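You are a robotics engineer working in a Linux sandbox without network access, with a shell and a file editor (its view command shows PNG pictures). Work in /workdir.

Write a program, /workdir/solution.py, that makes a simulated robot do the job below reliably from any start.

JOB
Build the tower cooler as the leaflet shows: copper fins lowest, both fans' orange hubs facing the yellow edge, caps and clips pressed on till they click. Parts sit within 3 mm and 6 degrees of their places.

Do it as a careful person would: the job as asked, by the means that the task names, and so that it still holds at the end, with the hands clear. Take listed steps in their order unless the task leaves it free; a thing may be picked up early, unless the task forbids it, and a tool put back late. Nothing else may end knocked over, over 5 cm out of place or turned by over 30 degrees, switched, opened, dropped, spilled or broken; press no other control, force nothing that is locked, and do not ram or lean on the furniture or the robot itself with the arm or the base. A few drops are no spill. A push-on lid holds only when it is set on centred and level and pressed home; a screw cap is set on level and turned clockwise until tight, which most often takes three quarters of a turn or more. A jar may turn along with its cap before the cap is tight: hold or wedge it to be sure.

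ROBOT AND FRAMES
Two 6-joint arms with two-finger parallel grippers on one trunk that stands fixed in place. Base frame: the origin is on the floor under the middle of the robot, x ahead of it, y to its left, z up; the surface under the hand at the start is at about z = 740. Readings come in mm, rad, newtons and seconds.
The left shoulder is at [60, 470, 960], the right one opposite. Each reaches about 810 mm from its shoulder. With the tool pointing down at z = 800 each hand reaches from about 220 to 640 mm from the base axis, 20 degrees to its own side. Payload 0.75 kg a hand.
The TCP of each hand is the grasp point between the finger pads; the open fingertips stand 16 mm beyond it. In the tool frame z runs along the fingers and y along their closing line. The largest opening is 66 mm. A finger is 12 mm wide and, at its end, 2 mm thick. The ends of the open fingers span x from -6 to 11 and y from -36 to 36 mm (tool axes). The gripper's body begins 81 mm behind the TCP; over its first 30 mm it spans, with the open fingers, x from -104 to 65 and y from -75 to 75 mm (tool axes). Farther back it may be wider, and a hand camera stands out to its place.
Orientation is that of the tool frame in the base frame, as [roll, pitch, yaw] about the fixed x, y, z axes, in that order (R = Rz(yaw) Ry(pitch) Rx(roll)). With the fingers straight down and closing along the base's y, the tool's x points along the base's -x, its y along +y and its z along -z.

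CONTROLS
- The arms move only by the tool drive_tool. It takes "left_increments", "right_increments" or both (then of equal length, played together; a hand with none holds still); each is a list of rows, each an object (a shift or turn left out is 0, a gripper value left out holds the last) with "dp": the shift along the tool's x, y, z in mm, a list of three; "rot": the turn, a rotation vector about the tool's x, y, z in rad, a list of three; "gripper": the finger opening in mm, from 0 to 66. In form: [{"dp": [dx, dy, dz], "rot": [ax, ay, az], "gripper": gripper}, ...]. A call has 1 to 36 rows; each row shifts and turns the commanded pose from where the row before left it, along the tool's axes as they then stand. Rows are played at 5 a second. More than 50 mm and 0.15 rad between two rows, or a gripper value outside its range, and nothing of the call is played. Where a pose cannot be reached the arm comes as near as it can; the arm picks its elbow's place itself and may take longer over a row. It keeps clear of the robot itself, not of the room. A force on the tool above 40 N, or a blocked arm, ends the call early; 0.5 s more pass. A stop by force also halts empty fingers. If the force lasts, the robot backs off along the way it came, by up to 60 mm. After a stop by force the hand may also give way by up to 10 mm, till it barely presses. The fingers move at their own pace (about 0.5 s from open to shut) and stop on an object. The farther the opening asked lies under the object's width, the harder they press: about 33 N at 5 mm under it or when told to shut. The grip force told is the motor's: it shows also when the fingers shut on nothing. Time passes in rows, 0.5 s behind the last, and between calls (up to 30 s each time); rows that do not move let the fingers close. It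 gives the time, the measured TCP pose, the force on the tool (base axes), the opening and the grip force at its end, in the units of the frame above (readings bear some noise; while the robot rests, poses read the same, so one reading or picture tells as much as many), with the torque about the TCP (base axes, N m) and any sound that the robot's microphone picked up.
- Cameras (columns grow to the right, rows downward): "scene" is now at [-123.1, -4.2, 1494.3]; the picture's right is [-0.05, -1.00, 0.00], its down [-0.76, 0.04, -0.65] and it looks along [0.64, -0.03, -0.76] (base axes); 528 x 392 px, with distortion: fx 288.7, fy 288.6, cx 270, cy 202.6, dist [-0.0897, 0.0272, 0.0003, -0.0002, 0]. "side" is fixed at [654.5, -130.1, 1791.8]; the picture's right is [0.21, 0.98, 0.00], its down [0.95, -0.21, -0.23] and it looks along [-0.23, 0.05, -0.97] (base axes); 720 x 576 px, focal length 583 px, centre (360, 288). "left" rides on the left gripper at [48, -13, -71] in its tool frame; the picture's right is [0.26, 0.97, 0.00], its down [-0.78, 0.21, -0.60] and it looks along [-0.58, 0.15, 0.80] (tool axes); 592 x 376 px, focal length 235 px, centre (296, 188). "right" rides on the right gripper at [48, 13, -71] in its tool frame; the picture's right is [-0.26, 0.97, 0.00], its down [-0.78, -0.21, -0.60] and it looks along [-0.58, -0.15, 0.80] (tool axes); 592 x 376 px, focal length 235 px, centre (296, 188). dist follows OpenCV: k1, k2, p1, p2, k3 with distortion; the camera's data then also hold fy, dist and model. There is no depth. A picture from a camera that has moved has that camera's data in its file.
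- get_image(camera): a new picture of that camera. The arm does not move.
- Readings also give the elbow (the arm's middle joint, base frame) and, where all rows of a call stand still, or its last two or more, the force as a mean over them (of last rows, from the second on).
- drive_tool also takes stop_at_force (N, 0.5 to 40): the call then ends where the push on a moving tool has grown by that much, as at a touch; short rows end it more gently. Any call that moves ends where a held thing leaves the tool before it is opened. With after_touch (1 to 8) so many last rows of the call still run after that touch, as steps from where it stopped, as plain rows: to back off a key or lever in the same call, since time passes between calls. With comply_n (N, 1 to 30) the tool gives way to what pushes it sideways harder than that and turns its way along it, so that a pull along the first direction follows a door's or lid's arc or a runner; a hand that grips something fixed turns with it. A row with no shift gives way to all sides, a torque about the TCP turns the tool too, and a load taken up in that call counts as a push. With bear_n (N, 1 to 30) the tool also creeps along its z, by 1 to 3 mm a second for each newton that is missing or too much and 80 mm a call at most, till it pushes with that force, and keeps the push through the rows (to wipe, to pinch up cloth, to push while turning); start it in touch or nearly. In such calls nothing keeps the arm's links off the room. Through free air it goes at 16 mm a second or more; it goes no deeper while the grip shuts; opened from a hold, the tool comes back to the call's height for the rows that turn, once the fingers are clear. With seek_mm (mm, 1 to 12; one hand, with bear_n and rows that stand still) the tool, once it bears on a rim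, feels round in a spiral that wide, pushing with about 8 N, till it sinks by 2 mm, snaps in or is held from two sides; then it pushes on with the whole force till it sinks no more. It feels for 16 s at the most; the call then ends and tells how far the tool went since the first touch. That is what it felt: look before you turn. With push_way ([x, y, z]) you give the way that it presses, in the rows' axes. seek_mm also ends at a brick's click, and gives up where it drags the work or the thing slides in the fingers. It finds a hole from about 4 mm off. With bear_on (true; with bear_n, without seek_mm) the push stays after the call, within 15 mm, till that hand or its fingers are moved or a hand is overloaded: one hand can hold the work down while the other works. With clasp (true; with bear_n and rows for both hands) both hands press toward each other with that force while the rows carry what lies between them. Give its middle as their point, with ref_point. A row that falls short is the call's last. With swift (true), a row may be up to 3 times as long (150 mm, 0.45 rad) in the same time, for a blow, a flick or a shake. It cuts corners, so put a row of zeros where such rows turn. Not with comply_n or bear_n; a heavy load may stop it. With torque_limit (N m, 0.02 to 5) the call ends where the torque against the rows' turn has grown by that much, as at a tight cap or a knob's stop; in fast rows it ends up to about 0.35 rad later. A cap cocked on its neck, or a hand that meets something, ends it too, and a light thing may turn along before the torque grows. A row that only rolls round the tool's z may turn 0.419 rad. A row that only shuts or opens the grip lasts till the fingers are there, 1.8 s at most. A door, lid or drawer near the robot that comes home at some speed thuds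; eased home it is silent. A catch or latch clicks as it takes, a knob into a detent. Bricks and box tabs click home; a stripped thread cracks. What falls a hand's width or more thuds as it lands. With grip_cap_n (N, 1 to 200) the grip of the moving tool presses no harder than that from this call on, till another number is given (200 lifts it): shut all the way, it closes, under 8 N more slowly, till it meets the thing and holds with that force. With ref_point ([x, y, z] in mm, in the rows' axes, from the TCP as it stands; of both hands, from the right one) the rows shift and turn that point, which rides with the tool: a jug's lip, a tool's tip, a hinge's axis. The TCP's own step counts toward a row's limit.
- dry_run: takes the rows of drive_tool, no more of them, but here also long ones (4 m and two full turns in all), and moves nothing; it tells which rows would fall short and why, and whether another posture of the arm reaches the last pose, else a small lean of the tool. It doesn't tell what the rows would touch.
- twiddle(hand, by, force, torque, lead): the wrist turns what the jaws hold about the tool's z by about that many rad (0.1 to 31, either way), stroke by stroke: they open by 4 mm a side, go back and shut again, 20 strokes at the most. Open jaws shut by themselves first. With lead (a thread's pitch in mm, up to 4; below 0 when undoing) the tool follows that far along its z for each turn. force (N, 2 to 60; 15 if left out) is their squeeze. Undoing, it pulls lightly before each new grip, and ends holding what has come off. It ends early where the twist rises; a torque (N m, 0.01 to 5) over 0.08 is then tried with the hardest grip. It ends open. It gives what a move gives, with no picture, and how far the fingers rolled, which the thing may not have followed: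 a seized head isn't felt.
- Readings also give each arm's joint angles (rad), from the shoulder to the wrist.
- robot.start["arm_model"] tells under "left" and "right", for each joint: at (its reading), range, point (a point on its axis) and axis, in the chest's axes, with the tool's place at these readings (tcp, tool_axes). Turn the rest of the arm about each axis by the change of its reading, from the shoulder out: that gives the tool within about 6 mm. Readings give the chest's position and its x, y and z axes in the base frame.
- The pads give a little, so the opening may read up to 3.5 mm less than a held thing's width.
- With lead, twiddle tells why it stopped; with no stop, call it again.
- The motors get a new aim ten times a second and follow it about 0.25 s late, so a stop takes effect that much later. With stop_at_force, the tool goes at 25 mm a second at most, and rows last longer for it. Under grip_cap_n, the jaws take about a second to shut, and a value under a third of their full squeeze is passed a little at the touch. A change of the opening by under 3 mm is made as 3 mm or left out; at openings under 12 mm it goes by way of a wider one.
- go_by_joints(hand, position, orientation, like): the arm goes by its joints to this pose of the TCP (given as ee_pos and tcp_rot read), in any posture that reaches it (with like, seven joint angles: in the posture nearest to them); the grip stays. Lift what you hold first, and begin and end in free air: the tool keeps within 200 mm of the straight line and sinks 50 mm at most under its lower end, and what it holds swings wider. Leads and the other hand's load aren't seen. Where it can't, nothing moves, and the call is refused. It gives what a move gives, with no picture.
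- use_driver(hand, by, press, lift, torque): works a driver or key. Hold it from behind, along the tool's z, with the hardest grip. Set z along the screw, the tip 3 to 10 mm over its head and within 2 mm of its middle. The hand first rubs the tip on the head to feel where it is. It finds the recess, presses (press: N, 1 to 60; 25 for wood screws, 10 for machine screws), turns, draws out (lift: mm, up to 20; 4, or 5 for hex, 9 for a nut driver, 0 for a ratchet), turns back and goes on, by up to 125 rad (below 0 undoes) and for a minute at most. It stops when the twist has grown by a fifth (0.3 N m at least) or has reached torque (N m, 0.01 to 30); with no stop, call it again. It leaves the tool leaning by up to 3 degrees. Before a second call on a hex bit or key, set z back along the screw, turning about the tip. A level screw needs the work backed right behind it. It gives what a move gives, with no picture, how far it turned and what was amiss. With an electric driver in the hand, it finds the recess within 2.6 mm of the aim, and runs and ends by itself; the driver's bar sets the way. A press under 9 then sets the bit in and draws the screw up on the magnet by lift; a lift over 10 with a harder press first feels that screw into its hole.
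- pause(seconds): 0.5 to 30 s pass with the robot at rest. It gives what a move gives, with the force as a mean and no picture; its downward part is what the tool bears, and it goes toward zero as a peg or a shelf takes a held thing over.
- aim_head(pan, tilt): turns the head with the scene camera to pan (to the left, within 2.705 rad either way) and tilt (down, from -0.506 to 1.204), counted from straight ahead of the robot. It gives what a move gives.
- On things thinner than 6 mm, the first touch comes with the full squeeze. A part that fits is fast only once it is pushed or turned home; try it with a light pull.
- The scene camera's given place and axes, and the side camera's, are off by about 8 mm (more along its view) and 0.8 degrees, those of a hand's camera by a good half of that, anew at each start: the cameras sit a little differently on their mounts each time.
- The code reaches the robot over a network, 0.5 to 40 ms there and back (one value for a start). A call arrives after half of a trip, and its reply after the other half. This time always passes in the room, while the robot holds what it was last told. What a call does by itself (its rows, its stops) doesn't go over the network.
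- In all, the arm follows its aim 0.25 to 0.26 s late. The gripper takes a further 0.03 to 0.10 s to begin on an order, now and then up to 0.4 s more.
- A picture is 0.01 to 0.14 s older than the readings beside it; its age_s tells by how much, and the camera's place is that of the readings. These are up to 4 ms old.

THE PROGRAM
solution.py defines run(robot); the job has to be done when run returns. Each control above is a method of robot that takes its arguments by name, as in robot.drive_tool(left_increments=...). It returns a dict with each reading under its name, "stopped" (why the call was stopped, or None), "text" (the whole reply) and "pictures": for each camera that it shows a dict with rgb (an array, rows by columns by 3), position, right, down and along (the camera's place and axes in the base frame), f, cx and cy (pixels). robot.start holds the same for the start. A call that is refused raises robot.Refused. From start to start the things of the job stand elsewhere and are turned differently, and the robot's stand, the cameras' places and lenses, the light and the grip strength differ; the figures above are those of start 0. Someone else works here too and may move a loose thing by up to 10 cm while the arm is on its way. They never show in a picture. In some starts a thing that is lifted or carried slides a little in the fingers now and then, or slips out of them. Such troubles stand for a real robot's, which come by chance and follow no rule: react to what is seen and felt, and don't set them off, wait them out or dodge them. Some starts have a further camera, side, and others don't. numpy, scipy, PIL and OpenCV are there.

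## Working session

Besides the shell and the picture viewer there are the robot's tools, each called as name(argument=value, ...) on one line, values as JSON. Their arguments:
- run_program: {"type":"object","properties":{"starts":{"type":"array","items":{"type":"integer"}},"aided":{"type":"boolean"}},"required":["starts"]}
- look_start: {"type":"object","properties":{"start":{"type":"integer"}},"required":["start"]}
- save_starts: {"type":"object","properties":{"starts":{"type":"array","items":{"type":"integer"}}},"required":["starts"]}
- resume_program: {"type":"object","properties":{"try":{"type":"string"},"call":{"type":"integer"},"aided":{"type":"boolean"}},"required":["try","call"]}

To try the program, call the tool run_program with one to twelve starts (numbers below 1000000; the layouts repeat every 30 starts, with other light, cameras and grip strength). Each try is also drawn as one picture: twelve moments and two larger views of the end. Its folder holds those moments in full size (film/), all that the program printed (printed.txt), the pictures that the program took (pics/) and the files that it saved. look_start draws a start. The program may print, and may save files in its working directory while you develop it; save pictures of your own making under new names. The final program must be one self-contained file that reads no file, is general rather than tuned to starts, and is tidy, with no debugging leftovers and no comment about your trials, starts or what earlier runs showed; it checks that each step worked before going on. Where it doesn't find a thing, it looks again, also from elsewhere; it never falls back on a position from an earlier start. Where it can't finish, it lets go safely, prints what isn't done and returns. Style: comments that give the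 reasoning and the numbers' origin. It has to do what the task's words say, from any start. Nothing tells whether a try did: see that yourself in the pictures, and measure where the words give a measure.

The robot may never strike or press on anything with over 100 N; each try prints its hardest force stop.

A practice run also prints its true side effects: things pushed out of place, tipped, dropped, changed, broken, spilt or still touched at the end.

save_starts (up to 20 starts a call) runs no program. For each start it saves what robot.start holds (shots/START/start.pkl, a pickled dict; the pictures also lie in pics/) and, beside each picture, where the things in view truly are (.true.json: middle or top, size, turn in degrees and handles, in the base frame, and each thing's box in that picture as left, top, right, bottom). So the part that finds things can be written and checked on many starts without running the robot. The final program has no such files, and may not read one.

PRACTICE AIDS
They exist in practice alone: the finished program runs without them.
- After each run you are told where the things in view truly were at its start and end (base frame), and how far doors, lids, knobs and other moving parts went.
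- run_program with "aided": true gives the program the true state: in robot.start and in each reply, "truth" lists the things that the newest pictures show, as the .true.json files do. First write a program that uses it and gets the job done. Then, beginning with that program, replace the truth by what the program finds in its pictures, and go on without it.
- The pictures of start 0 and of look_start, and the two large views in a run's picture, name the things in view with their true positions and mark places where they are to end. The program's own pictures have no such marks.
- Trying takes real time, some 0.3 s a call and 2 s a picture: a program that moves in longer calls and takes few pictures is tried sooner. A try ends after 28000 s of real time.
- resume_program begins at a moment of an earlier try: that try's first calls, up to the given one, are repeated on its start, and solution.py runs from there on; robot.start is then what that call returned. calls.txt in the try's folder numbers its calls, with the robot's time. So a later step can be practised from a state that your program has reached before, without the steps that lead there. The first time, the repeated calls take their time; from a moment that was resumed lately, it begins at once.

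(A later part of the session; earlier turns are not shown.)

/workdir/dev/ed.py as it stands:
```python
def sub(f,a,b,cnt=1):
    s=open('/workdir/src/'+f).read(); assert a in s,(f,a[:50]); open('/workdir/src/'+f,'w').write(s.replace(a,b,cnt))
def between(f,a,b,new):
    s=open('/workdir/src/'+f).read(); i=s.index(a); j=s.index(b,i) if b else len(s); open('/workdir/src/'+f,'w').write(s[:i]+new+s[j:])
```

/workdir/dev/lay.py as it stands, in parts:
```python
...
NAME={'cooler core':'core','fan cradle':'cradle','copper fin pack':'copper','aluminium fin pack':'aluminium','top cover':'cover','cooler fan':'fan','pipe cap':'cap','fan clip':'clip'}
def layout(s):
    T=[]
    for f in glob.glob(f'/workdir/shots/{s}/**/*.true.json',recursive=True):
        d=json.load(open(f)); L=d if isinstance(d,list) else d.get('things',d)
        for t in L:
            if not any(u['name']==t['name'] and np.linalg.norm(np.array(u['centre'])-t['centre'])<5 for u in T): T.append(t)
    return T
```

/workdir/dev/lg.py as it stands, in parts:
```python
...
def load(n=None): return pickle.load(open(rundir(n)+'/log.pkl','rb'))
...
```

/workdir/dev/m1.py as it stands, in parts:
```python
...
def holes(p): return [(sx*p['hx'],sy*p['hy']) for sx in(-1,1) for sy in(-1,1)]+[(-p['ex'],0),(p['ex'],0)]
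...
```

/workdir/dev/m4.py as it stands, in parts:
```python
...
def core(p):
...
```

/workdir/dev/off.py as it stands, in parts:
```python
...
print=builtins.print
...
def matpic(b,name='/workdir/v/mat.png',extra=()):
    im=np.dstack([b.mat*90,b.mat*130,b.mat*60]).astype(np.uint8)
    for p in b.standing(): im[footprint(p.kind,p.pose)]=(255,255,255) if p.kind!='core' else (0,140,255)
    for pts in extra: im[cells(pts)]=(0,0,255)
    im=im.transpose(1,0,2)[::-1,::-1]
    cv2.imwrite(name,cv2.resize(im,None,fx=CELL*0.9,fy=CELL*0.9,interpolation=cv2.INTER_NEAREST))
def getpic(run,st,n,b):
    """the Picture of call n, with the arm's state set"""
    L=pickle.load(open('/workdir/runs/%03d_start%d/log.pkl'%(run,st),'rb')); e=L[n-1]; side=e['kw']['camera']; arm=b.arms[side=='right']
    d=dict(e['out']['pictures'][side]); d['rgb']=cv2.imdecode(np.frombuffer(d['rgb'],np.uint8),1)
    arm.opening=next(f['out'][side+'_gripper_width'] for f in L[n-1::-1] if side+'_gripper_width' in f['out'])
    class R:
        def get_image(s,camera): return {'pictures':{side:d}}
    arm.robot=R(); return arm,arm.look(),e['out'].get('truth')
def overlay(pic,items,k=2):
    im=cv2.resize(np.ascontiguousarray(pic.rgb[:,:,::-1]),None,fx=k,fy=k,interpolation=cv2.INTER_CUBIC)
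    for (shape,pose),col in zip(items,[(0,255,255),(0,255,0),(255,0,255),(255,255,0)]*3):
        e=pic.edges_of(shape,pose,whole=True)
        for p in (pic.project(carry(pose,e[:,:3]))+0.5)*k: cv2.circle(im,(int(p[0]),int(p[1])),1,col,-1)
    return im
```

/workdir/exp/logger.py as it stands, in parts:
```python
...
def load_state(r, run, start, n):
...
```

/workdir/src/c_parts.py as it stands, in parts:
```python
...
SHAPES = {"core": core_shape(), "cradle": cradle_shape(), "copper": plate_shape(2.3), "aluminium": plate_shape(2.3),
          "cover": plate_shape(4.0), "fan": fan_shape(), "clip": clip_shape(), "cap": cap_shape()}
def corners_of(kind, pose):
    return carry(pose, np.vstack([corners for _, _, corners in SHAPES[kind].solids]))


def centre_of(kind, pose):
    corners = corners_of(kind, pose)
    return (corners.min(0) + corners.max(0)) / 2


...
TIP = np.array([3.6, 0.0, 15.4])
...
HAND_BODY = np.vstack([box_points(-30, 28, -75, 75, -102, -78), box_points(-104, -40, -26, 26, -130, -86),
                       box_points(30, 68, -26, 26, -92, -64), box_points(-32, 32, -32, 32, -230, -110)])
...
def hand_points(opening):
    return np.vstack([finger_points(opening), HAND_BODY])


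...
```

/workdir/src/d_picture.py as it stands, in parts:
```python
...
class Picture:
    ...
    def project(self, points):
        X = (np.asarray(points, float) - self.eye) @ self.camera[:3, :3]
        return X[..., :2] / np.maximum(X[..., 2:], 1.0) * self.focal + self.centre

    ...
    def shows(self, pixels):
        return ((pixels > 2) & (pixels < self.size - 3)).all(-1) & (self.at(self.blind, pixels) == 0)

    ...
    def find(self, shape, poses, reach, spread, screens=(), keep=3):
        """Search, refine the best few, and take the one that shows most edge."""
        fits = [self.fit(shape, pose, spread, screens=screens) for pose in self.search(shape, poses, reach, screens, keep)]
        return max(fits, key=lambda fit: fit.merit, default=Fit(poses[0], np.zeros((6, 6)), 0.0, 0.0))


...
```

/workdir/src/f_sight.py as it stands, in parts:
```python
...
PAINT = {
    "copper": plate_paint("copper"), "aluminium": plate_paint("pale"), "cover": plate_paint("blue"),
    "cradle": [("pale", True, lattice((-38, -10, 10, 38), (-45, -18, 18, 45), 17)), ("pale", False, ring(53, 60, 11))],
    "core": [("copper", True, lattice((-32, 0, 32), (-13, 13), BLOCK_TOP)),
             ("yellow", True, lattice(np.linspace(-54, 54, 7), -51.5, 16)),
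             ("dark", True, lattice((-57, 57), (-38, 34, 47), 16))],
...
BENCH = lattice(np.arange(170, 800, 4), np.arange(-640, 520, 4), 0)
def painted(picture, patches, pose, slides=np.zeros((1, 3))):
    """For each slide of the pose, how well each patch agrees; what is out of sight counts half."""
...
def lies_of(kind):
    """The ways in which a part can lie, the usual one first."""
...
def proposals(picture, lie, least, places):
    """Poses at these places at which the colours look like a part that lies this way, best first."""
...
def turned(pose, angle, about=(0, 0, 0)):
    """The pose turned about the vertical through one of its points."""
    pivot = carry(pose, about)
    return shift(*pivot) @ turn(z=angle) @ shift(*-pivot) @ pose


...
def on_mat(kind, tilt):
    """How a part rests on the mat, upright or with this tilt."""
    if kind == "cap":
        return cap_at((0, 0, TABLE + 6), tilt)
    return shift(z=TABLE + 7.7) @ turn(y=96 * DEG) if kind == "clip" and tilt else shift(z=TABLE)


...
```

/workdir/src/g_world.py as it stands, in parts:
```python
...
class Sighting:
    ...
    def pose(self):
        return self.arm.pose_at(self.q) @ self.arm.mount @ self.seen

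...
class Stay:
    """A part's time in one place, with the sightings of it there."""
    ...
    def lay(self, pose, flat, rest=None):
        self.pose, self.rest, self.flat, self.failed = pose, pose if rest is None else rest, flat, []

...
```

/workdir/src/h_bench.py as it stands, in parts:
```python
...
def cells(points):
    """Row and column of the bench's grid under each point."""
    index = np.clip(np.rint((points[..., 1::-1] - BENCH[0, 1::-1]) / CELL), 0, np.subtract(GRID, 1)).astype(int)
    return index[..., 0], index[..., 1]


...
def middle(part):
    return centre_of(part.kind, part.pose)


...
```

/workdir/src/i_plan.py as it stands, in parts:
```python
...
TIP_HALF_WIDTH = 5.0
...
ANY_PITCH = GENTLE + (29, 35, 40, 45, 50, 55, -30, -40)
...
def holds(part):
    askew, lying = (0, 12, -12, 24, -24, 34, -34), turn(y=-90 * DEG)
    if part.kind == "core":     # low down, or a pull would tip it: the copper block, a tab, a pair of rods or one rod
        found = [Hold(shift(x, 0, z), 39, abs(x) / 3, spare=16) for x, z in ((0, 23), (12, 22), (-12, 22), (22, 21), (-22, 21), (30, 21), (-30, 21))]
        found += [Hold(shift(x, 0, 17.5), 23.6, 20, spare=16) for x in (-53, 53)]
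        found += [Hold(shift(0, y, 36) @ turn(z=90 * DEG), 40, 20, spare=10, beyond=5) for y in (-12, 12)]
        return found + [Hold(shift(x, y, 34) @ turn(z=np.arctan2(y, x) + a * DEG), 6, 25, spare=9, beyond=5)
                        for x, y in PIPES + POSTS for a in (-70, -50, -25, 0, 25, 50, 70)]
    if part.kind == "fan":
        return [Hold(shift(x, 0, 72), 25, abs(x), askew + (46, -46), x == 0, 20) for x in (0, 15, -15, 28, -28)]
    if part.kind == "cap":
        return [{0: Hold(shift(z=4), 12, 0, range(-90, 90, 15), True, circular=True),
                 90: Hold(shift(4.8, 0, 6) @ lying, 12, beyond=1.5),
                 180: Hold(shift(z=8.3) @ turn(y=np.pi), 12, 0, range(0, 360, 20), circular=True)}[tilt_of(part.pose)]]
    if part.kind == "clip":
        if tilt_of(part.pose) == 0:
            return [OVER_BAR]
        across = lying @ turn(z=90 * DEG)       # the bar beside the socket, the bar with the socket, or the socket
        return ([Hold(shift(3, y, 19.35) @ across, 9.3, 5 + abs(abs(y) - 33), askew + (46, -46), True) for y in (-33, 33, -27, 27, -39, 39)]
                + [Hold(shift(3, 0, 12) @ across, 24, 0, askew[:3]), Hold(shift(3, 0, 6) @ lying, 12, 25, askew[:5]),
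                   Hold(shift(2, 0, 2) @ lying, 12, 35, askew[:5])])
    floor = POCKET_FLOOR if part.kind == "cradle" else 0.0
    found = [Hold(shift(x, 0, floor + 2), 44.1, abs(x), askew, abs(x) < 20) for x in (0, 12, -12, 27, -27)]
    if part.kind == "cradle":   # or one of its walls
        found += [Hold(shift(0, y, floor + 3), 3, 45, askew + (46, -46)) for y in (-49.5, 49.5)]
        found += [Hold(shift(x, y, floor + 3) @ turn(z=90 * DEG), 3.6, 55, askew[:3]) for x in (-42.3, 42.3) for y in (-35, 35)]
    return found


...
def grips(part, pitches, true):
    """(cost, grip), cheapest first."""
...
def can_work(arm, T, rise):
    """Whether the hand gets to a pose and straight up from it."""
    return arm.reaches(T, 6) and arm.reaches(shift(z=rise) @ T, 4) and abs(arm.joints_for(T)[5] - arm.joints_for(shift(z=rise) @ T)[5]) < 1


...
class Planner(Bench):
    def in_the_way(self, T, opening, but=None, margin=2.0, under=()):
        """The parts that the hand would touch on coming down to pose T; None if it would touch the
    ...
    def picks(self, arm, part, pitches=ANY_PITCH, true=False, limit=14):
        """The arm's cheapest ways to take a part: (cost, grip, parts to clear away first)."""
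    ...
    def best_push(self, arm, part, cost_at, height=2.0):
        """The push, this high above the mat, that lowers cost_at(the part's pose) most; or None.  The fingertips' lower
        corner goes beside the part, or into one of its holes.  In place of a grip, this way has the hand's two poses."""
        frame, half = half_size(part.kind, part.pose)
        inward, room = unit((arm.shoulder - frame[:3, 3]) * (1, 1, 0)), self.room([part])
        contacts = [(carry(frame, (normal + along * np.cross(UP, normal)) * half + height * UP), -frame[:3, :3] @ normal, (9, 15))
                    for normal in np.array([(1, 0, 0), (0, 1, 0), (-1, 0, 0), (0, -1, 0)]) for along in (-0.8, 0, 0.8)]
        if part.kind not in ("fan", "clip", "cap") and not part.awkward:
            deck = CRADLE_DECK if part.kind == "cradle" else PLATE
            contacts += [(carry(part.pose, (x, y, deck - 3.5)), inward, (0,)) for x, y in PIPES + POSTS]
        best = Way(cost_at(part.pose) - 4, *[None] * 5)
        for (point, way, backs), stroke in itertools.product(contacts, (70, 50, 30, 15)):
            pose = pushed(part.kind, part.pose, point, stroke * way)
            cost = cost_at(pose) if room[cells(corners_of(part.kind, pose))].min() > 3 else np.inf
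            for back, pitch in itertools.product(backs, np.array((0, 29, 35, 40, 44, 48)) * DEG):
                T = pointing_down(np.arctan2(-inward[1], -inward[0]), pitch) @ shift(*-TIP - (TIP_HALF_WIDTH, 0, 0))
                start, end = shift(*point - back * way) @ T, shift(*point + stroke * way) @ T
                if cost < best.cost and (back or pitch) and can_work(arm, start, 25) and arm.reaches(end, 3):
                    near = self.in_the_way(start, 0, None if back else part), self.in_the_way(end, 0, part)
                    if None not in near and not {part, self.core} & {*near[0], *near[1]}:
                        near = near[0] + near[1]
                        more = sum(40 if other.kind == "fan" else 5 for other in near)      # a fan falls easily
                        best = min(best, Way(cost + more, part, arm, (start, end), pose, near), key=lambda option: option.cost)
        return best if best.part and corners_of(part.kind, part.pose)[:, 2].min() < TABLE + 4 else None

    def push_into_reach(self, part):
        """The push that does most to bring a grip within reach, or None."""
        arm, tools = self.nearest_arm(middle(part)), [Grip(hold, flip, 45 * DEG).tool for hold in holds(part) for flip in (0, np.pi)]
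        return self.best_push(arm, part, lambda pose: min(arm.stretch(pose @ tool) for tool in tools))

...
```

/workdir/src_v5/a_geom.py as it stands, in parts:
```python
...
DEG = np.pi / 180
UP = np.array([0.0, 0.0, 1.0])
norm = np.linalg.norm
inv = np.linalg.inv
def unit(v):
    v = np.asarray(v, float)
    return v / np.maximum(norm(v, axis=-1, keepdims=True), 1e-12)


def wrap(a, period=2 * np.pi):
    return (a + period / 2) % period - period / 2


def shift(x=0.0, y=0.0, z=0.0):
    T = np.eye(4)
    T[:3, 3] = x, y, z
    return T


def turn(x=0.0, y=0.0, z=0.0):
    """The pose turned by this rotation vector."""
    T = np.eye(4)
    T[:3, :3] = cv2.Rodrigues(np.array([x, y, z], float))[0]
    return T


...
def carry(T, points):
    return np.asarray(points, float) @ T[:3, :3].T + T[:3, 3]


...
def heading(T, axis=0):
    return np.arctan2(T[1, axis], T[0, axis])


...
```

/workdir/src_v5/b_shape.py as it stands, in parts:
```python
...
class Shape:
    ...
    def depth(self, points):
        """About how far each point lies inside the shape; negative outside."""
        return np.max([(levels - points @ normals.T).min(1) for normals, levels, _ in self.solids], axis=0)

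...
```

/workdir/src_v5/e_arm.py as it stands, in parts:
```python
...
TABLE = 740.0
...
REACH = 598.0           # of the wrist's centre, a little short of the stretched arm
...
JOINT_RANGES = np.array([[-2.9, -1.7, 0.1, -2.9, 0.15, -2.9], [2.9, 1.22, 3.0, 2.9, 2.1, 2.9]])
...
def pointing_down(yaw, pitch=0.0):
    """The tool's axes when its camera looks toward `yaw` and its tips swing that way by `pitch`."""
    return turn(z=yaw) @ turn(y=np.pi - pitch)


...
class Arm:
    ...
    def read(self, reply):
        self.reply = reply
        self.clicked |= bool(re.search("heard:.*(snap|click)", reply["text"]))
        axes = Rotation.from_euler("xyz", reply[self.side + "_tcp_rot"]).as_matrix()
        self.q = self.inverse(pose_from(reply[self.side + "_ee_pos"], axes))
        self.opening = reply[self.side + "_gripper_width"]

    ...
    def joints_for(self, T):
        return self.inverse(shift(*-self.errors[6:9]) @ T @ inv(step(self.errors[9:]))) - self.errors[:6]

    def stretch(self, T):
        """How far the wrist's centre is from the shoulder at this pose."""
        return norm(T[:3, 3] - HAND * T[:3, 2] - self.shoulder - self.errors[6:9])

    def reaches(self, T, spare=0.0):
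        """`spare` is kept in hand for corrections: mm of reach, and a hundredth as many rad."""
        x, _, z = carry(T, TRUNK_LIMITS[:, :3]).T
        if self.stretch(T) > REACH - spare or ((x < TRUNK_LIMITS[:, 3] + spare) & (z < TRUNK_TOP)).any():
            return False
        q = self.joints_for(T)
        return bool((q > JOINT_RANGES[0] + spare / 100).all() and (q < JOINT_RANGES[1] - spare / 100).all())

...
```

View /workdir/v/a.png

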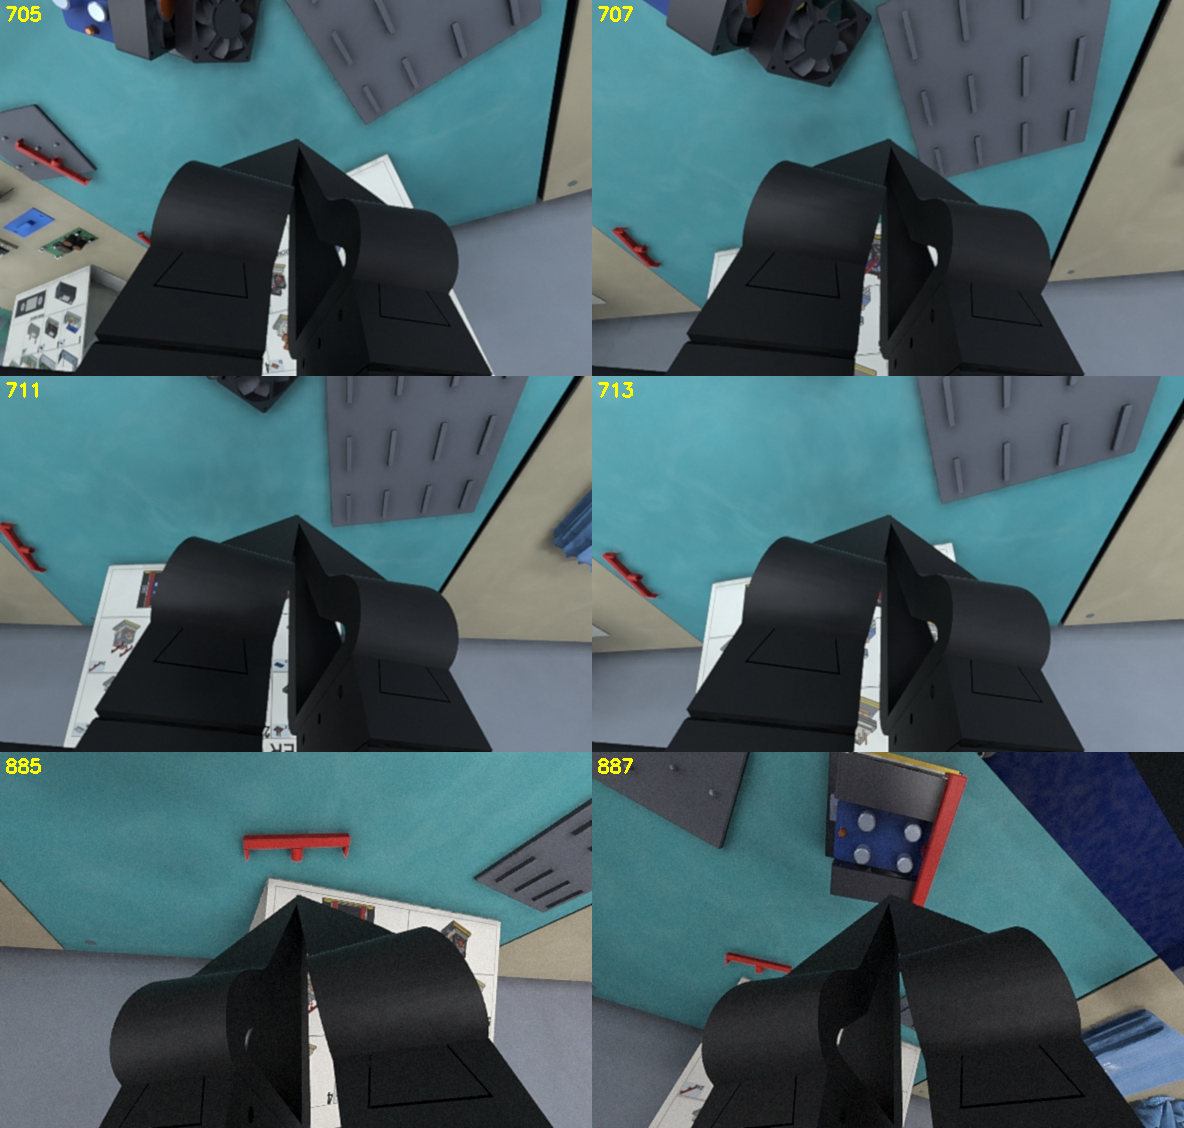

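```bash
cd /workdir && cat > /tmp/t.py <<'EOF'
import sys; sys.path.insert(0,'/workdir/dev')
from off import *
for n in (876,885):
    b=load_state(None,42,17,n); c=b.loose[0]; arm=b.arms[1]; why=collections.Counter(); best=1e9
    for cost,grip in grips(c,ANY_PITCH,False):
        T=c.pose@grip.tool; best=min(best,arm.stretch(T))
        if not arm.reaches(T,6): why['reach' if arm.stretch(T)>REACH-6 else 'joint']+=1; continue
        if not can_work(arm,T,25): why['rise']+=1; continue
        if SHAPES['clip'].depth(carry(grip.tool, hand_points(grip.opening))).max() > -1.0: why['self']+=1; continue
        points, body = carry(T, hand_points(grip.opening)), carry(T, HAND_BODY)
        unknown = ~b.mat[cells(body[body[:, 2] < TABLE + 26])]
        why['low tip' if points[:,2].min()<TABLE-1.5 else 'low body' if body[:,2].min()<TABLE+9 else 'unknown' if unknown.sum()>0.1*len(unknown) else 'blocked %s'%[p.kind for p in b.in_the_way(T,grip.opening,c)]]+=1
        if n==876: print(grip.hold.width,round(grip.pitch/DEG),round(grip.skew/DEG),round(points[:,2].min()-TABLE,1),round(body[:,2].min()-TABLE),round(unknown.mean(),2) if len(unknown) else 0,round(arm.stretch(T)),end=' | ')
    print(n,why,best,c.pose[2])
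    w=b.push_into_reach(c); print(w and (w.cost,[carry(T,TIP).round() for T in w.grip],middle(c).round(),centre_of('clip',w.goal).round(),heading(w.goal,1)/DEG))
EOF
python /tmp/t.py | cut -c1-1500; cat > /tmp/t2.py <<'EOF'
import sys; sys.path.insert(0,'/workdir/dev')
from off import *
b=load_state(None,42,17,876); matpic(b)
EOF
python /tmp/t2.py
```

```text
876 Counter({'reach': 1735, 'self': 82, 'joint': 59}) 520.4823213502367 [ -0.99   0.    -0.1  747.7 ]
(np.float64(568.6546395621447), [array([ 628., -107.,  745.]), array([ 667., -104.,  745.])], array([645., -66., 747.]), array([654., -64., 747.]), np.float64(-58.85543707840126))
885 Counter({'reach': 1830, 'joint': 46}) 563.5659988813478 [ -0.99   0.    -0.11 745.18]
None
```

View /workdir/v/mat.png

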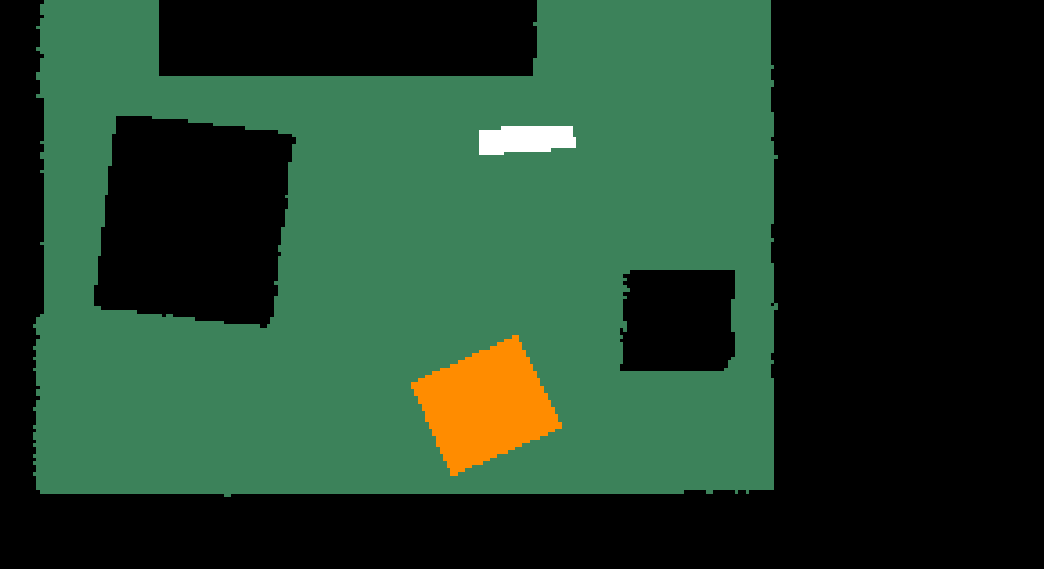

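```bash
cd /workdir && cat > /tmp/t.py <<'EOF'
import sys; sys.path.insert(0,'/workdir/dev')
from off import *
b=load_state(None,42,17,876); c=b.loose[0]; arm=b.arms[1]; rows=[]
for cost,grip in grips(c,ANY_PITCH,False):
    T=c.pose@grip.tool
    if not can_work(arm,T,25): continue
    P=carry(grip.tool, hand_points(grip.opening)); d=SHAPES['clip'].depth(P)
    rows.append((round(d.max(),1),grip.hold.width,round(grip.hold.frame[1,3]),round(grip.pitch/DEG),round(grip.skew/DEG),round(grip.opening),round(arm.stretch(T)),P[d.argmax()].round(),round(carry(T,HAND_BODY)[:,2].min()-TABLE)))
for r in sorted(rows,key=lambda r:r[0])[:16]: print(r)
print(c.pose[:3,1],c.pose[:3,2])
EOF
python /tmp/t.py | sed 's/np.float64//g' | cut -c1-200; grep -n "clip" runs/026_start17/debug.txt | tail -8 | cut -c1-150; tail -3 runs/026_start17/printed.txt | cut -c1-150
```

```text
((-0.9), 9.3, 27, 40, -24, 29, 577, array([-6., 50.,  5.]), 18)
((-0.2), 9.3, 39, 55, -46, 38, 520, array([-5., 51.,  4.]), -10)
((0.1), 9.3, 27, 45, -24, 29, 570, array([-5., 50.,  5.]), 10)
((0.2), 9.3, 27, 50, -24, 29, 564, array([-4., 51.,  5.]), 1)
((0.2), 9.3, -33, 45, -46, 38, 569, array([-5., -3., 12.]), 7)
((0.2), 9.3, -39, 45, -46, 38, 572, array([ -5., -14.,  16.]), 7)
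((0.3), 9.3, 27, 55, -24, 29, 560, array([-3., 51.,  5.]), -7)
((0.3), 9.3, 39, 29, -46, 38, 575, array([-2., 51.,  2.]), 34)
((0.3), 9.3, 39, 50, -46, 38, 527, array([-5., 50.,  4.]), -1)
((0.4), 9.3, 39, 35, -46, 38, 558, array([-3., 51.,  2.]), 24)
((0.4), 9.3, 27, -30, -46, 38, 572, array([-2., 51., 10.]), 26)
((0.4), 9.3, 39, 40, -46, 38, 546, array([-3., 50.,  3.]), 16)
((0.4), 9.3, 39, -40, -46, 38, 542, array([-3., 50.,  3.]), 1)
((0.6), 9.3, 27, -40, -24, 29, 574, array([-4., 49., 12.]), 6)
((0.6), 9.3, 39, -30, -46, 38, 566, array([-4., 50.,  3.]), 26)
((0.6), 9.3, 27, -40, -46, 38, 547, array([-4., 49.,  8.]), 1)
[ 0.07 -1.    0.  ] [-0.99 -0.07 -0.1 ]
337: 658 Once more, as no way to bring the clip within reach.
338: 658 Once more, as no way to bring the clip within reach.
339: 658 Once more, as no way to bring the clip within reach.
340: 658 Once more, as no way to bring the clip within reach.
341: 658 Once more, as no way to bring the clip within reach.
342: 658 Once more, as no way to bring the clip within reach.
343: 658 Once more, as no way to bring the clip within reach.
344: 658 FAIL the clip could not be put on
658 Once more, as no way to bring the clip within reach.
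658 FAIL the clip could not be put on
664 built 15 cpu 101
```

```bash
cd /workdir && cat > dev/reachmap.py <<'EOF'
import sys; sys.path.insert(0,'/workdir/dev')
from off import *
b=load_state(None,42,17,876); b.mat[:]=True; b.core.pose=shift(330,300,TABLE); arm=b.arms[1]; b.arms=[arm,arm]
def code(kind,tilt,R,yaw):
    rest=turn(z=yaw)@on_mat(kind,tilt); pose=shift(*(arm.shoulder[:2]+R*np.array([np.cos(.5),np.sin(.5)])-centre_of(kind,rest)[:2]))@rest
    p=Stay(kind,pose); b.loose=[p]
    for k in range(4):
        if b.picks(arm,p,limit=1): return '.123'[k]
        w=b.push_into_reach(p)
        if w is None: return 'X' if k==0 else 'x'
        if norm((middle(p)-arm.shoulder)[:2])<norm((centre_of(kind,w.goal)-arm.shoulder)[:2])-1: return 'O'
        p.pose=w.goal
    return '?'
for kind,tilt,per in [a for a in (('clip',90,360),('cap',0,20),('cap',90,360),('cover',0,180),('cradle',0,180),('fan',0,180)) if a[0] in sys.argv[1:]]:
    for R in (660,680,700,715,730,745,760):
        print(kind,tilt,R,''.join(code(kind,tilt,R,a*DEG) for a in range(0,per,10)),flush=True)
EOF
(python dev/reachmap.py clip > /tmp/r1.txt &  python dev/reachmap.py cap cover cradle fan > /tmp/r2.txt; wait; cat /tmp/r1.txt /tmp/r2.txt) 2>&1 | cut -c1-100; python - <<'EOF'
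import sys; sys.path.insert(0,'/workdir/dev')
import numpy as np, collections
from lay import layout
print(open('/workdir/dev/lay.py').read()[:600])
EOF
```

```text
clip 90 660 ....................................
clip 90 680 ....................................
clip 90 700 ...................1...1............
clip 90 715 ..................OOXXXOO...........
clip 90 730 .................OOOXXXOOO..........
clip 90 745 XXXXXXOO.......XXOXXXXXXOXX........O
clip 90 760 XXXXXXXXXXXXXXXXXXXXXXXXXXXXXXXXXXXX
cap 0 660 ..
cap 0 680 ..
cap 0 700 ..
cap 0 715 ..
cap 0 730 XX
cap 0 745 XX
cap 0 760 XX
cap 90 660 ........111111111.........111111111.
cap 90 680 .......11111111111.......11111111111
cap 90 700 1.....11111111111O1.....1O1111111111
cap 90 715 XX..1XXOO11O2O11OOXX...XXOOO1O2O11OO
cap 90 730 XXXXXXXXXXXXXXXXXXXXXXXXXXXXXXXXXXXX
cap 90 745 XXXXXXXXXXXXXXXXXXXXXXXXXXXXXXXXXXXX
cap 90 760 XXXXXXXXXXXXXXXXXXXXXXXXXXXXXXXXXXXX
cover 0 660 ............1.....
cover 0 680 ...........111....
cover 0 700 ..........11111...
cover 0 715 .........1111111..
cover 0 730 ........1111O111..
cover 0 745 1.....11OOOXXOOOO1
cover 0 760 XXXXXXXXXXXXXXXXXX
cradle 0 660 ..................
cradle 0 680 ..................
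cradle 0 700 ..................
cradle 0 715 ..................
cradle 0 730 ..................
cradle 0 745 ..111....XX...X1..
cradle 0 760 XXX1XXXOXXXXXXXXXX
fan 0 660 ..................
fan 0 680 ..................
fan 0 700 ............O.....
fan 0 715 ............O.....
fan 0 730 ...........OOO....
fan 0 745 ..........XXXX....
fan 0 760 ..........XXXXX...
import json,glob,numpy as np
NAME={'cooler core':'core','fan cradle':'cradle','copper fin pack':'copper','aluminium fin pack':'aluminium','top cover':'cover','cooler fan':'fan','pipe cap':'cap','fan clip':'clip'}
def layout(s):
    T=[]
    for f in glob.glob(f'/workdir/shots/{s}/**/*.true.json',recursive=True):
        d=json.load(open(f)); L=d if isinstance(d,list) else d.get('things',d)
        for t in L:
            if not any(u['name']==t['name'] and np.linalg.norm(np.array(u['centre'])-t['centre'])<5 for u in T): T.append(t)
    return T
```

```bash
cd /workdir && cat > /tmp/t.py <<'EOF'
import sys; sys.path.insert(0,'/workdir/dev')
import numpy as np, collections
from lay import layout,NAME
d=collections.defaultdict(list)
for s in range(30):
    for t in layout(s):
        k=NAME.get(t['name'])
        if k:
            c=np.array(t['centre']); R=min(np.hypot(c[0]-60,c[1]-y) for y in(-470,470))
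            d[k+('L' if k=='cap' and t['tilt']>45 else '')].append((round(R),s,round(c[0]),round(c[1])))
for k,v in d.items(): print(k,len(v),sorted(v)[::-1][:7])
EOF
python /tmp/t.py | cut -c1-220
```

```text
core 30 [(687, 1, 597, -41), (683, 3, 586, 35), (669, 23, 560, -25), (661, 27, 546, 22), (648, 22, 537, 32), (641, 20, 518, -21), (634, 21, 512, 26)]
cradle 30 [(709, 26, 610, -23), (695, 13, 575, 3), (577, 3, 440, -36), (563, 2, 476, -90), (548, 20, 532, -192), (547, 17, 448, -84), (546, 22, 476, -117)]
copper 60 [(600, 7, 527, 93), (584, 17, 630, 343), (578, 9, 582, 221), (577, 9, 511, 110), (574, 21, 605, 289), (573, 22, 608, 302), (573, 7, 574, 216)]
aluminium 120 [(648, 7, 600, 111), (636, 9, 586, 113), (613, 6, 616, 212), (605, 10, 561, 130), (604, 17, 617, 236), (603, 22, 597, 195), (594, 21, 581, 184)]
cover 30 [(714, 2, 671, -101), (696, 9, 624, -63), (683, 17, 614, 71), (681, 6, 594, 48), (669, 29, 560, -26), (664, 22, 602, -87), (662, 24, 557, -33)]
fan 60 [(719, 25, 713, -169), (715, 11, 629, 37), (685, 18, 568, -10), (678, 7, 731, -374), (673, 18, 642, -133), (663, 21, 701, -300), (661, 15, 558, 35)]
cap 117 [(706, 18, 618, 38), (696, 11, 578, -5), (693, 5, 603, -40), (682, 0, 699, -233), (681, 6, 634, -103), (676, 12, 719, -320), (673, 2, 614, -88)]
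clip 31 [(697, 7, 648, -95), (677, 15, 676, -190), (675, 28, 679, -201), (662, 2, 681, -242), (644, 12, 628, -166), (640, 22, 687, -340), (568, 15, 505, -117)]
capL 2 [(360, 28, 392, -330), (344, 27, 375, -332)]
```

```bash
cd /workdir && cat > /tmp/p4.py <<'EOF'
exec(open('/workdir/dev/ed.py').read())
sub('i_plan.py','for y in (-33, 33, -27, 27, -39, 39)]','for y in (-33, 33, -27, 27, -39, 39, -21, 21)]')
sub('i_plan.py','''        if part.kind not in ("fan", "clip", "cap") and not part.awkward:
''','''        if part.kind == "clip":
            contacts += [(carry(part.pose, (0, y, 19)) * (1, 1, 0) + (TABLE + height) * UP, inward, (14, 19)) for y in (-36, -26, -16, 16, 26, 36)]
        elif part.kind not in ("fan", "cap") and not part.awkward:
''')
sub('i_plan.py','''corner goes beside the part, or into one of its holes.  In place''','''corner goes beside the part, behind a clip's bar, or into a hole.  In place''')
EOF
python /tmp/p4.py; python dev/reachmap.py clip | cut -c1-100
```

```text
clip 90 660 ....................................
clip 90 680 ....................................
clip 90 700 ....................................
clip 90 715 ...................OXXXO............
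clip 90 730 ..................OOXXXOO...........
clip 90 745 XXXXXXOO........XOXXXXXXOXX........O
clip 90 760 XXXXXXXXXXXXXXXXXXXXXXXXXXXXXXXXXXXX
```

```bash
cd /workdir && cat > /tmp/t.py <<'EOF'
import sys; sys.path.insert(0,'/workdir/dev')
from off import *
b=load_state(None,42,17,876); b.mat[:]=True; b.core.pose=shift(330,300,TABLE); arm=b.arms[1]; b.arms=[arm,arm]
kind='clip';R=715
rest=turn(z=210*DEG)@on_mat(kind,90); pose=shift(*(arm.shoulder[:2]+R*np.array([np.cos(.5),np.sin(.5)])-centre_of(kind,rest)[:2]))@rest
part=Stay(kind,pose); b.loose=[part]; inward=unit((arm.shoulder-middle(part))*(1,1,0)); print(arm.errors[:9], pose[:3,2],inward)
for h in (2,5):
 for back in (14,17,19):
  for pitch in (40,44,48):
    point=carry(part.pose, (0, 26, 19)) * (1, 1, 0) + (TABLE + h) * UP
    T = pointing_down(np.arctan2(-inward[1], -inward[0]), pitch*DEG) @ shift(*-TIP - (TIP_HALF_WIDTH, 0, 0)); start=shift(*point-back*inward)@T
    print(h,back,pitch,round(arm.stretch(start)),can_work(arm,start,25),round(carry(start,HAND_BODY)[:,2].min()-TABLE),b.in_the_way(start,0) and 'hit',SHAPES['clip'].depth(carry(inv(pose)@start,hand_points(0))).max().round(1))
EOF
python /tmp/t.py | cut -c1-220
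```

```text
[ 0.01  0.   -0.01 -0.04 -0.04  0.09 -3.41  1.22 -0.41] [-0.86 -0.5  -0.1 ] [-0.88 -0.48  0.  ]
2 14 40 597 False 25 hit 0.2
2 14 44 586 False 18 hit 0.9
2 14 48 576 False 11 hit 1.7
2 17 40 600 False 25 hit -1.8
2 17 44 589 False 18 hit -1.1
2 17 48 579 False 11 hit -0.5
2 19 40 602 False 25 [] -2.8
2 19 44 591 False 18 hit -1.8
2 19 48 581 False 11 hit -0.8
5 14 40 596 False 28 [] -2.1
5 14 44 586 False 21 hit -1.6
5 14 48 576 False 14 hit -1.2
5 17 40 599 False 28 [] -2.5
5 17 44 589 False 21 hit -1.7
5 17 48 579 False 14 hit -1.0
5 19 40 601 False 28 [] -4.1
5 19 44 591 False 21 [] -3.4
5 19 48 581 False 14 [] -2.8
```

```bash
cd /workdir && python - <<'EOF'
import pickle
s=pickle.load(open('/workdir/shots/0/start.pkl','rb'))
m=s['arm_model']['right']
print([j['range'] for j in m['joints']] if 'joints' in m else str(m)[:900])
import glob,numpy as np
best=[]
for f in glob.glob('/workdir/runs/04[12]*/log.pkl'):
    L=pickle.load(open(f,'rb'))
    best+=[(max(e['out'][s+'_joint angles'][2] if False else -9 for s in('left','right')),) for e in L[:1]]
    q=np.array([e['out'][s+'_joint angles'] for e in L if 'left_joint angles' in e['out'] for s in('left','right')])
    print(f[14:26],q.min(0).round(2),q.max(0).round(2))
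    if len(best)>5: break
EOF
```

```text
{'at': [0.46757, -0.09861, 0.0, 1.90171, -0.00052, 1.35804, 0.46426], 'range': [[-3.05433, 3.05433], [-1.81514, 1.22173], [0.0, 0.0], [0.03491, 3.10669], [-3.05433, 3.05433], [-1.8326, 2.19911], [-3.05433, 3.05433]], 'point': [[60.0, -470.0, -48.0], [60.0, -470.0, 0.0], [60.0, -470.0, 0.0], [86.5, -456.6, 304.4], [260.3, -368.9, 258.3], [347.1, -325.0, 235.3], [345.3, -326.0, 130.6]], 'axis': [[0.0, 0.0, 1.0], [-0.4507, 0.8927, 0.0], [0.0, 0.0, 0.0], [-0.4507, 0.8927, 0.0], [0.8687, 0.4386, -0.2303], [-0.4509, 0.8926, -0.0006], [-0.0173, -0.0094, -0.9998]], 'slides': [False, False, False, False, False, False, False], 'tcp': [343.8, -326.9, 35.6], 'tool_axes': [[-0.9999, -0.0026, 0.0165], [-0.0028, 1.0, -0.0093], [-0.0165, -0.0094, -0.9998]]}
042_start16/ [-0.66 -0.65  0.    0.52 -0.3   0.55 -2.02] [1.26 1.17 0.   2.43 0.78 1.86 2.13]
041_start6/l [-0.22 -0.46  0.    0.59 -2.04  0.18 -2.4 ] [1.19 1.16 0.   2.37 1.21 1.83 2.26]
041_start9/l [-0.31 -0.45  0.    0.56 -1.82  0.39 -2.13] [1.22 1.13 0.   2.46 1.28 1.82 2.66]
042_start12/ [-0.23 -0.45  0.    0.57 -0.65  0.22 -2.32] [1.22 1.16 0.   2.66 2.22 1.84 2.14]
042_start10/ [-0.22 -0.44  0.    0.57 -1.27  0.39 -1.92] [1.22 1.2  0.   2.46 1.18 1.85 2.55]
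042_start13/ [-0.23 -0.45  0.    0.56 -1.22  0.39 -2.48] [1.18 1.17 0.   2.52 1.65 1.85 2.09]
```

```bash
cd /workdir && cat > /tmp/p5.py <<'EOF'
exec(open('/workdir/dev/ed.py').read())
sub('e_arm.py','''        """`spare` is kept in hand for corrections: mm of reach, and a hundredth as many rad."""''',
'''        """`spare` is kept in hand for corrections: mm of reach, and a hundredth as many rad, or less at the shoulder's long lever."""''')
sub('e_arm.py','''        q = self.joints_for(T)
        return bool((q > JOINT_RANGES[0] + spare / 100).all() and (q < JOINT_RANGES[1] - spare / 100).all())''',
'''        q, margin = self.joints_for(T), spare / np.array([100, 300, 100, 100, 100, 100])
        return bool((q > JOINT_RANGES[0] + margin).all() and (q < JOINT_RANGES[1] - margin).all())''')
sub('i_plan.py','''(1, 1, 0) + (TABLE + height) * UP, inward, (14, 19))''','''(1, 1, 0) + (TABLE + 5) * UP, inward, (15, 19))''')
EOF
python /tmp/p5.py; (python dev/reachmap.py clip > /tmp/r1.txt &  python dev/reachmap.py cap cover fan > /tmp/r2.txt; wait; cat /tmp/r1.txt /tmp/r2.txt) 2>&1 | cut -c1-100
```

```text
clip 90 660 ....................................
clip 90 680 ....................................
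clip 90 700 ....................................
clip 90 715 ...................O11X1............
clip 90 730 ..................OOXXXO............
clip 90 745 OX....O..........OOXXXXXOX.........O
clip 90 760 XXXXXXXXX...XXXXXXXXXXXXXXXXXX...XXX
cap 0 660 ..
cap 0 680 ..
cap 0 700 ..
cap 0 715 ..
cap 0 730 ..
cap 0 745 XX
cap 0 760 XX
cap 90 660 ........11111111..........11111111..
cap 90 680 ........111111111.........111111111.
cap 90 700 ......11111111111O......1O1111111111
cap 90 715 1....11O111121111O1....11O111121111O
cap 90 730 XXXXXXXXXOOOOOOOXXXXXXXXXXXOOOOOOOXX
cap 90 745 XXXXXXXXXXXXXXXXXXXXXXXXXXXXXXXXXXXX
cap 90 760 XXXXXXXXXXXXXXXXXXXXXXXXXXXXXXXXXXXX
cover 0 660 ............1.....
cover 0 680 ...........111....
cover 0 700 ..........1111....
cover 0 715 ..........11111...
cover 0 730 .........1111111..
cover 0 745 ........111OO1111.
cover 0 760 X11111XXOXXXXXXXOX
fan 0 660 ..................
fan 0 680 ..................
fan 0 700 ..................
fan 0 715 ............O.....
fan 0 730 ...........OOO....
fan 0 745 ...........XXO....
fan 0 760 ..........XXXXX...
```

```bash
cd /workdir && cat > /tmp/p6.py <<'EOF'
exec(open('/workdir/dev/ed.py').read())
sub('i_plan.py','''        return self.best_push(arm, part, lambda pose: min(arm.stretch(pose @ tool) for tool in tools))''',
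'''        return self.best_push(arm, part, lambda pose: min(arm.stretch(pose @ tool) for tool in tools) + norm(centre_of(part.kind, pose) - arm.shoulder) / 2)''')
EOF
python /tmp/p6.py; sed -i 's/(660,680,700,715,730,745,760)/(700,710,720,730,745)/' dev/reachmap.py; (python dev/reachmap.py clip > /tmp/r1.txt &  python dev/reachmap.py cap cover fan > /tmp/r2.txt; wait; cat /tmp/r1.txt /tmp/r2.txt) 2>&1 | cut -c1-100
```

```text
clip 90 700 ....................................
clip 90 710 ...................11.1.............
clip 90 720 ...................XxXXX............
clip 90 730 ..................OXXXXX............
clip 90 745 OX....O..........OOXXXXXOX.........O
cap 0 700 ..
cap 0 710 ..
cap 0 720 ..
cap 0 730 ..
cap 0 745 XX
cap 90 700 ......11111111111O......111111111111
cap 90 710 1.....12111111111O1.....12111111111O
cap 90 720 X1...1XOO1112211OOX1...1XOO1112211OO
cap 90 730 XXXXXXXXXOOOOxOOXXXXXXXXXXXOOOOxOOXX
cap 90 745 XXXXXXXXXXXXXXXXXXXXXXXXXXXXXXXXXXXX
cover 0 700 ..........1111....
cover 0 710 ..........11111...
cover 0 720 .........111111...
cover 0 730 .........1111111..
cover 0 745 ........111OO1111.
fan 0 700 ..................
fan 0 710 ............O.....
fan 0 720 ............O.....
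fan 0 730 ...........OOO....
fan 0 745 ...........XXO....
```

```bash
cd /workdir && cat > /tmp/t.py <<'EOF'
import sys; sys.path.insert(0,'/workdir/dev')
from off import *
import off
b=load_state(None,42,16,690); part=[p for p in b.loose if p.kind=='fan'][0]; b.loose.remove(part)
L=pickle.load(open('/workdir/runs/042_start16/log.pkl','rb'))
real=pickle.load; off.pickle=type('P',(),{'load':staticmethod(lambda f:L)})
core=b.core.pose; d=core[:3,3]-(314,-5,740)
ims=[]
for e in L[703:927]:
    if e['name']!='get_image': continue
    arm,pic,tr=getpic(42,16,e['n'],b)
    true=shift(376+d[0],46+d[1],TABLE)@turn(z=133*DEG)
    px=pic.project(corners_of('fan',true))
    if pic.shows(px).mean()<0.8: continue
    fit=pic.find(SHAPES['fan'],[turned(true,a*DEG) for a in (-6,0,6)],10,(15,15,8,.03,.03,.15),[(b.tower,core)])
    f2=pic.fit(SHAPES['fan'],fit.pose,(15,15,8,.03,.03,.15))
    pr=[p for p in proposals(pic,lies_of('fan')[0],0.58,BENCH)]
    print(e['n'],arm.side,round(fit.share,2),round(f2.share,2),round(fit.seen),fit.pose[:3,3].round(),round(heading(fit.pose)/DEG),painted(pic,PAINT['fan'],fit.pose)[:,0],[(round(norm((p-fit.pose)[:2,3])),round(wrap(heading(p)-heading(fit.pose),np.pi)/DEG)) for p in pr if norm((p-fit.pose)[:2,3])<45],len(pr))
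    if len(ims)<4 : ims.append(overlay(pic,[(SHAPES['fan'],fit.pose)],1))
cv2.imwrite('/workdir/v/a.png',np.vstack([np.hstack(ims[:2]),np.hstack(ims[2:4])]))
EOF
python /tmp/t.py 2>&1 | cut -c1-200 | head -40
```

```text
709 left 0.63 0.36 92 [372.  44. 736.] 133 [0.95 0.33] [(29, -3), (30, 87), (28, -43)] 7
720 right 0.0 0.49 0 [367.  39. 738.] 137 [0.64 0.75] [] 7
726 right 0.61 0.61 297 [380.  49. 734.] 134 [0.91 0.44] [(43, -4), (30, -64), (29, -64), (2, -4)] 7
730 right 0.53 0.43 185 [372.  58. 738.] 138 [0.68 0.39] [(15, 2)] 7
794 right 0.75 0.34 83 [374.  44. 736.] 133 [0.95 0.31] [(14, -3), (40, 27)] 7
801 left 0.43 0.36 311 [373.  56. 742.] 137 [0.68 0.5 ] [(36, 83), (10, -37)] 7
803 left 0.54 0.33 154 [383.  53. 743.] 123 [0.64 0.39] [(19, 7), (45, 17)] 7
805 left 0.45 0.49 286 [385.  49. 757.] 132 [0.82 0.4 ] [(44, 78), (3, -42), (42, 58)] 7
809 left 0.34 0.35 359 [390.  43. 735.] 125 [0.77 0.33] [(42, 5), (17, 85), (42, -85)] 7
811 left 0.33 0.35 359 [388.  55. 730.] 125 [0.82 0.31] [(22, 5), (14, 65)] 7
813 left 0.3 0.34 312 [383.  54. 736.] 130 [0.64 0.44] [(25, 30)] 7
815 left 0.26 0.27 359 [384.  52. 740.] 125 [0.91 0.36] [(27, 55), (40, -5)] 7
819 left 0.3 0.32 252 [389.  61. 744.] 138 [0.86 0.33] [] 7
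827 left 0.44 0.48 359 [376.  49. 736.] 132 [0.82 0.44] [(21, -2), (38, 68), (27, -62)] 7
896 right 0.45 0.37 243 [385.  40. 749.] 133 [0.55 0.47] [(20, 7), (43, -3)] 7
904 right 0.3 0.36 282 [380.  49. 741.] 142 [0.68 0.42] [(40, -2), (18, 18)] 7
919 left 0.36 0.32 254 [376.  52. 730.] 133 [0.68 0.53] [(42, 7), (28, -63)] 7
```

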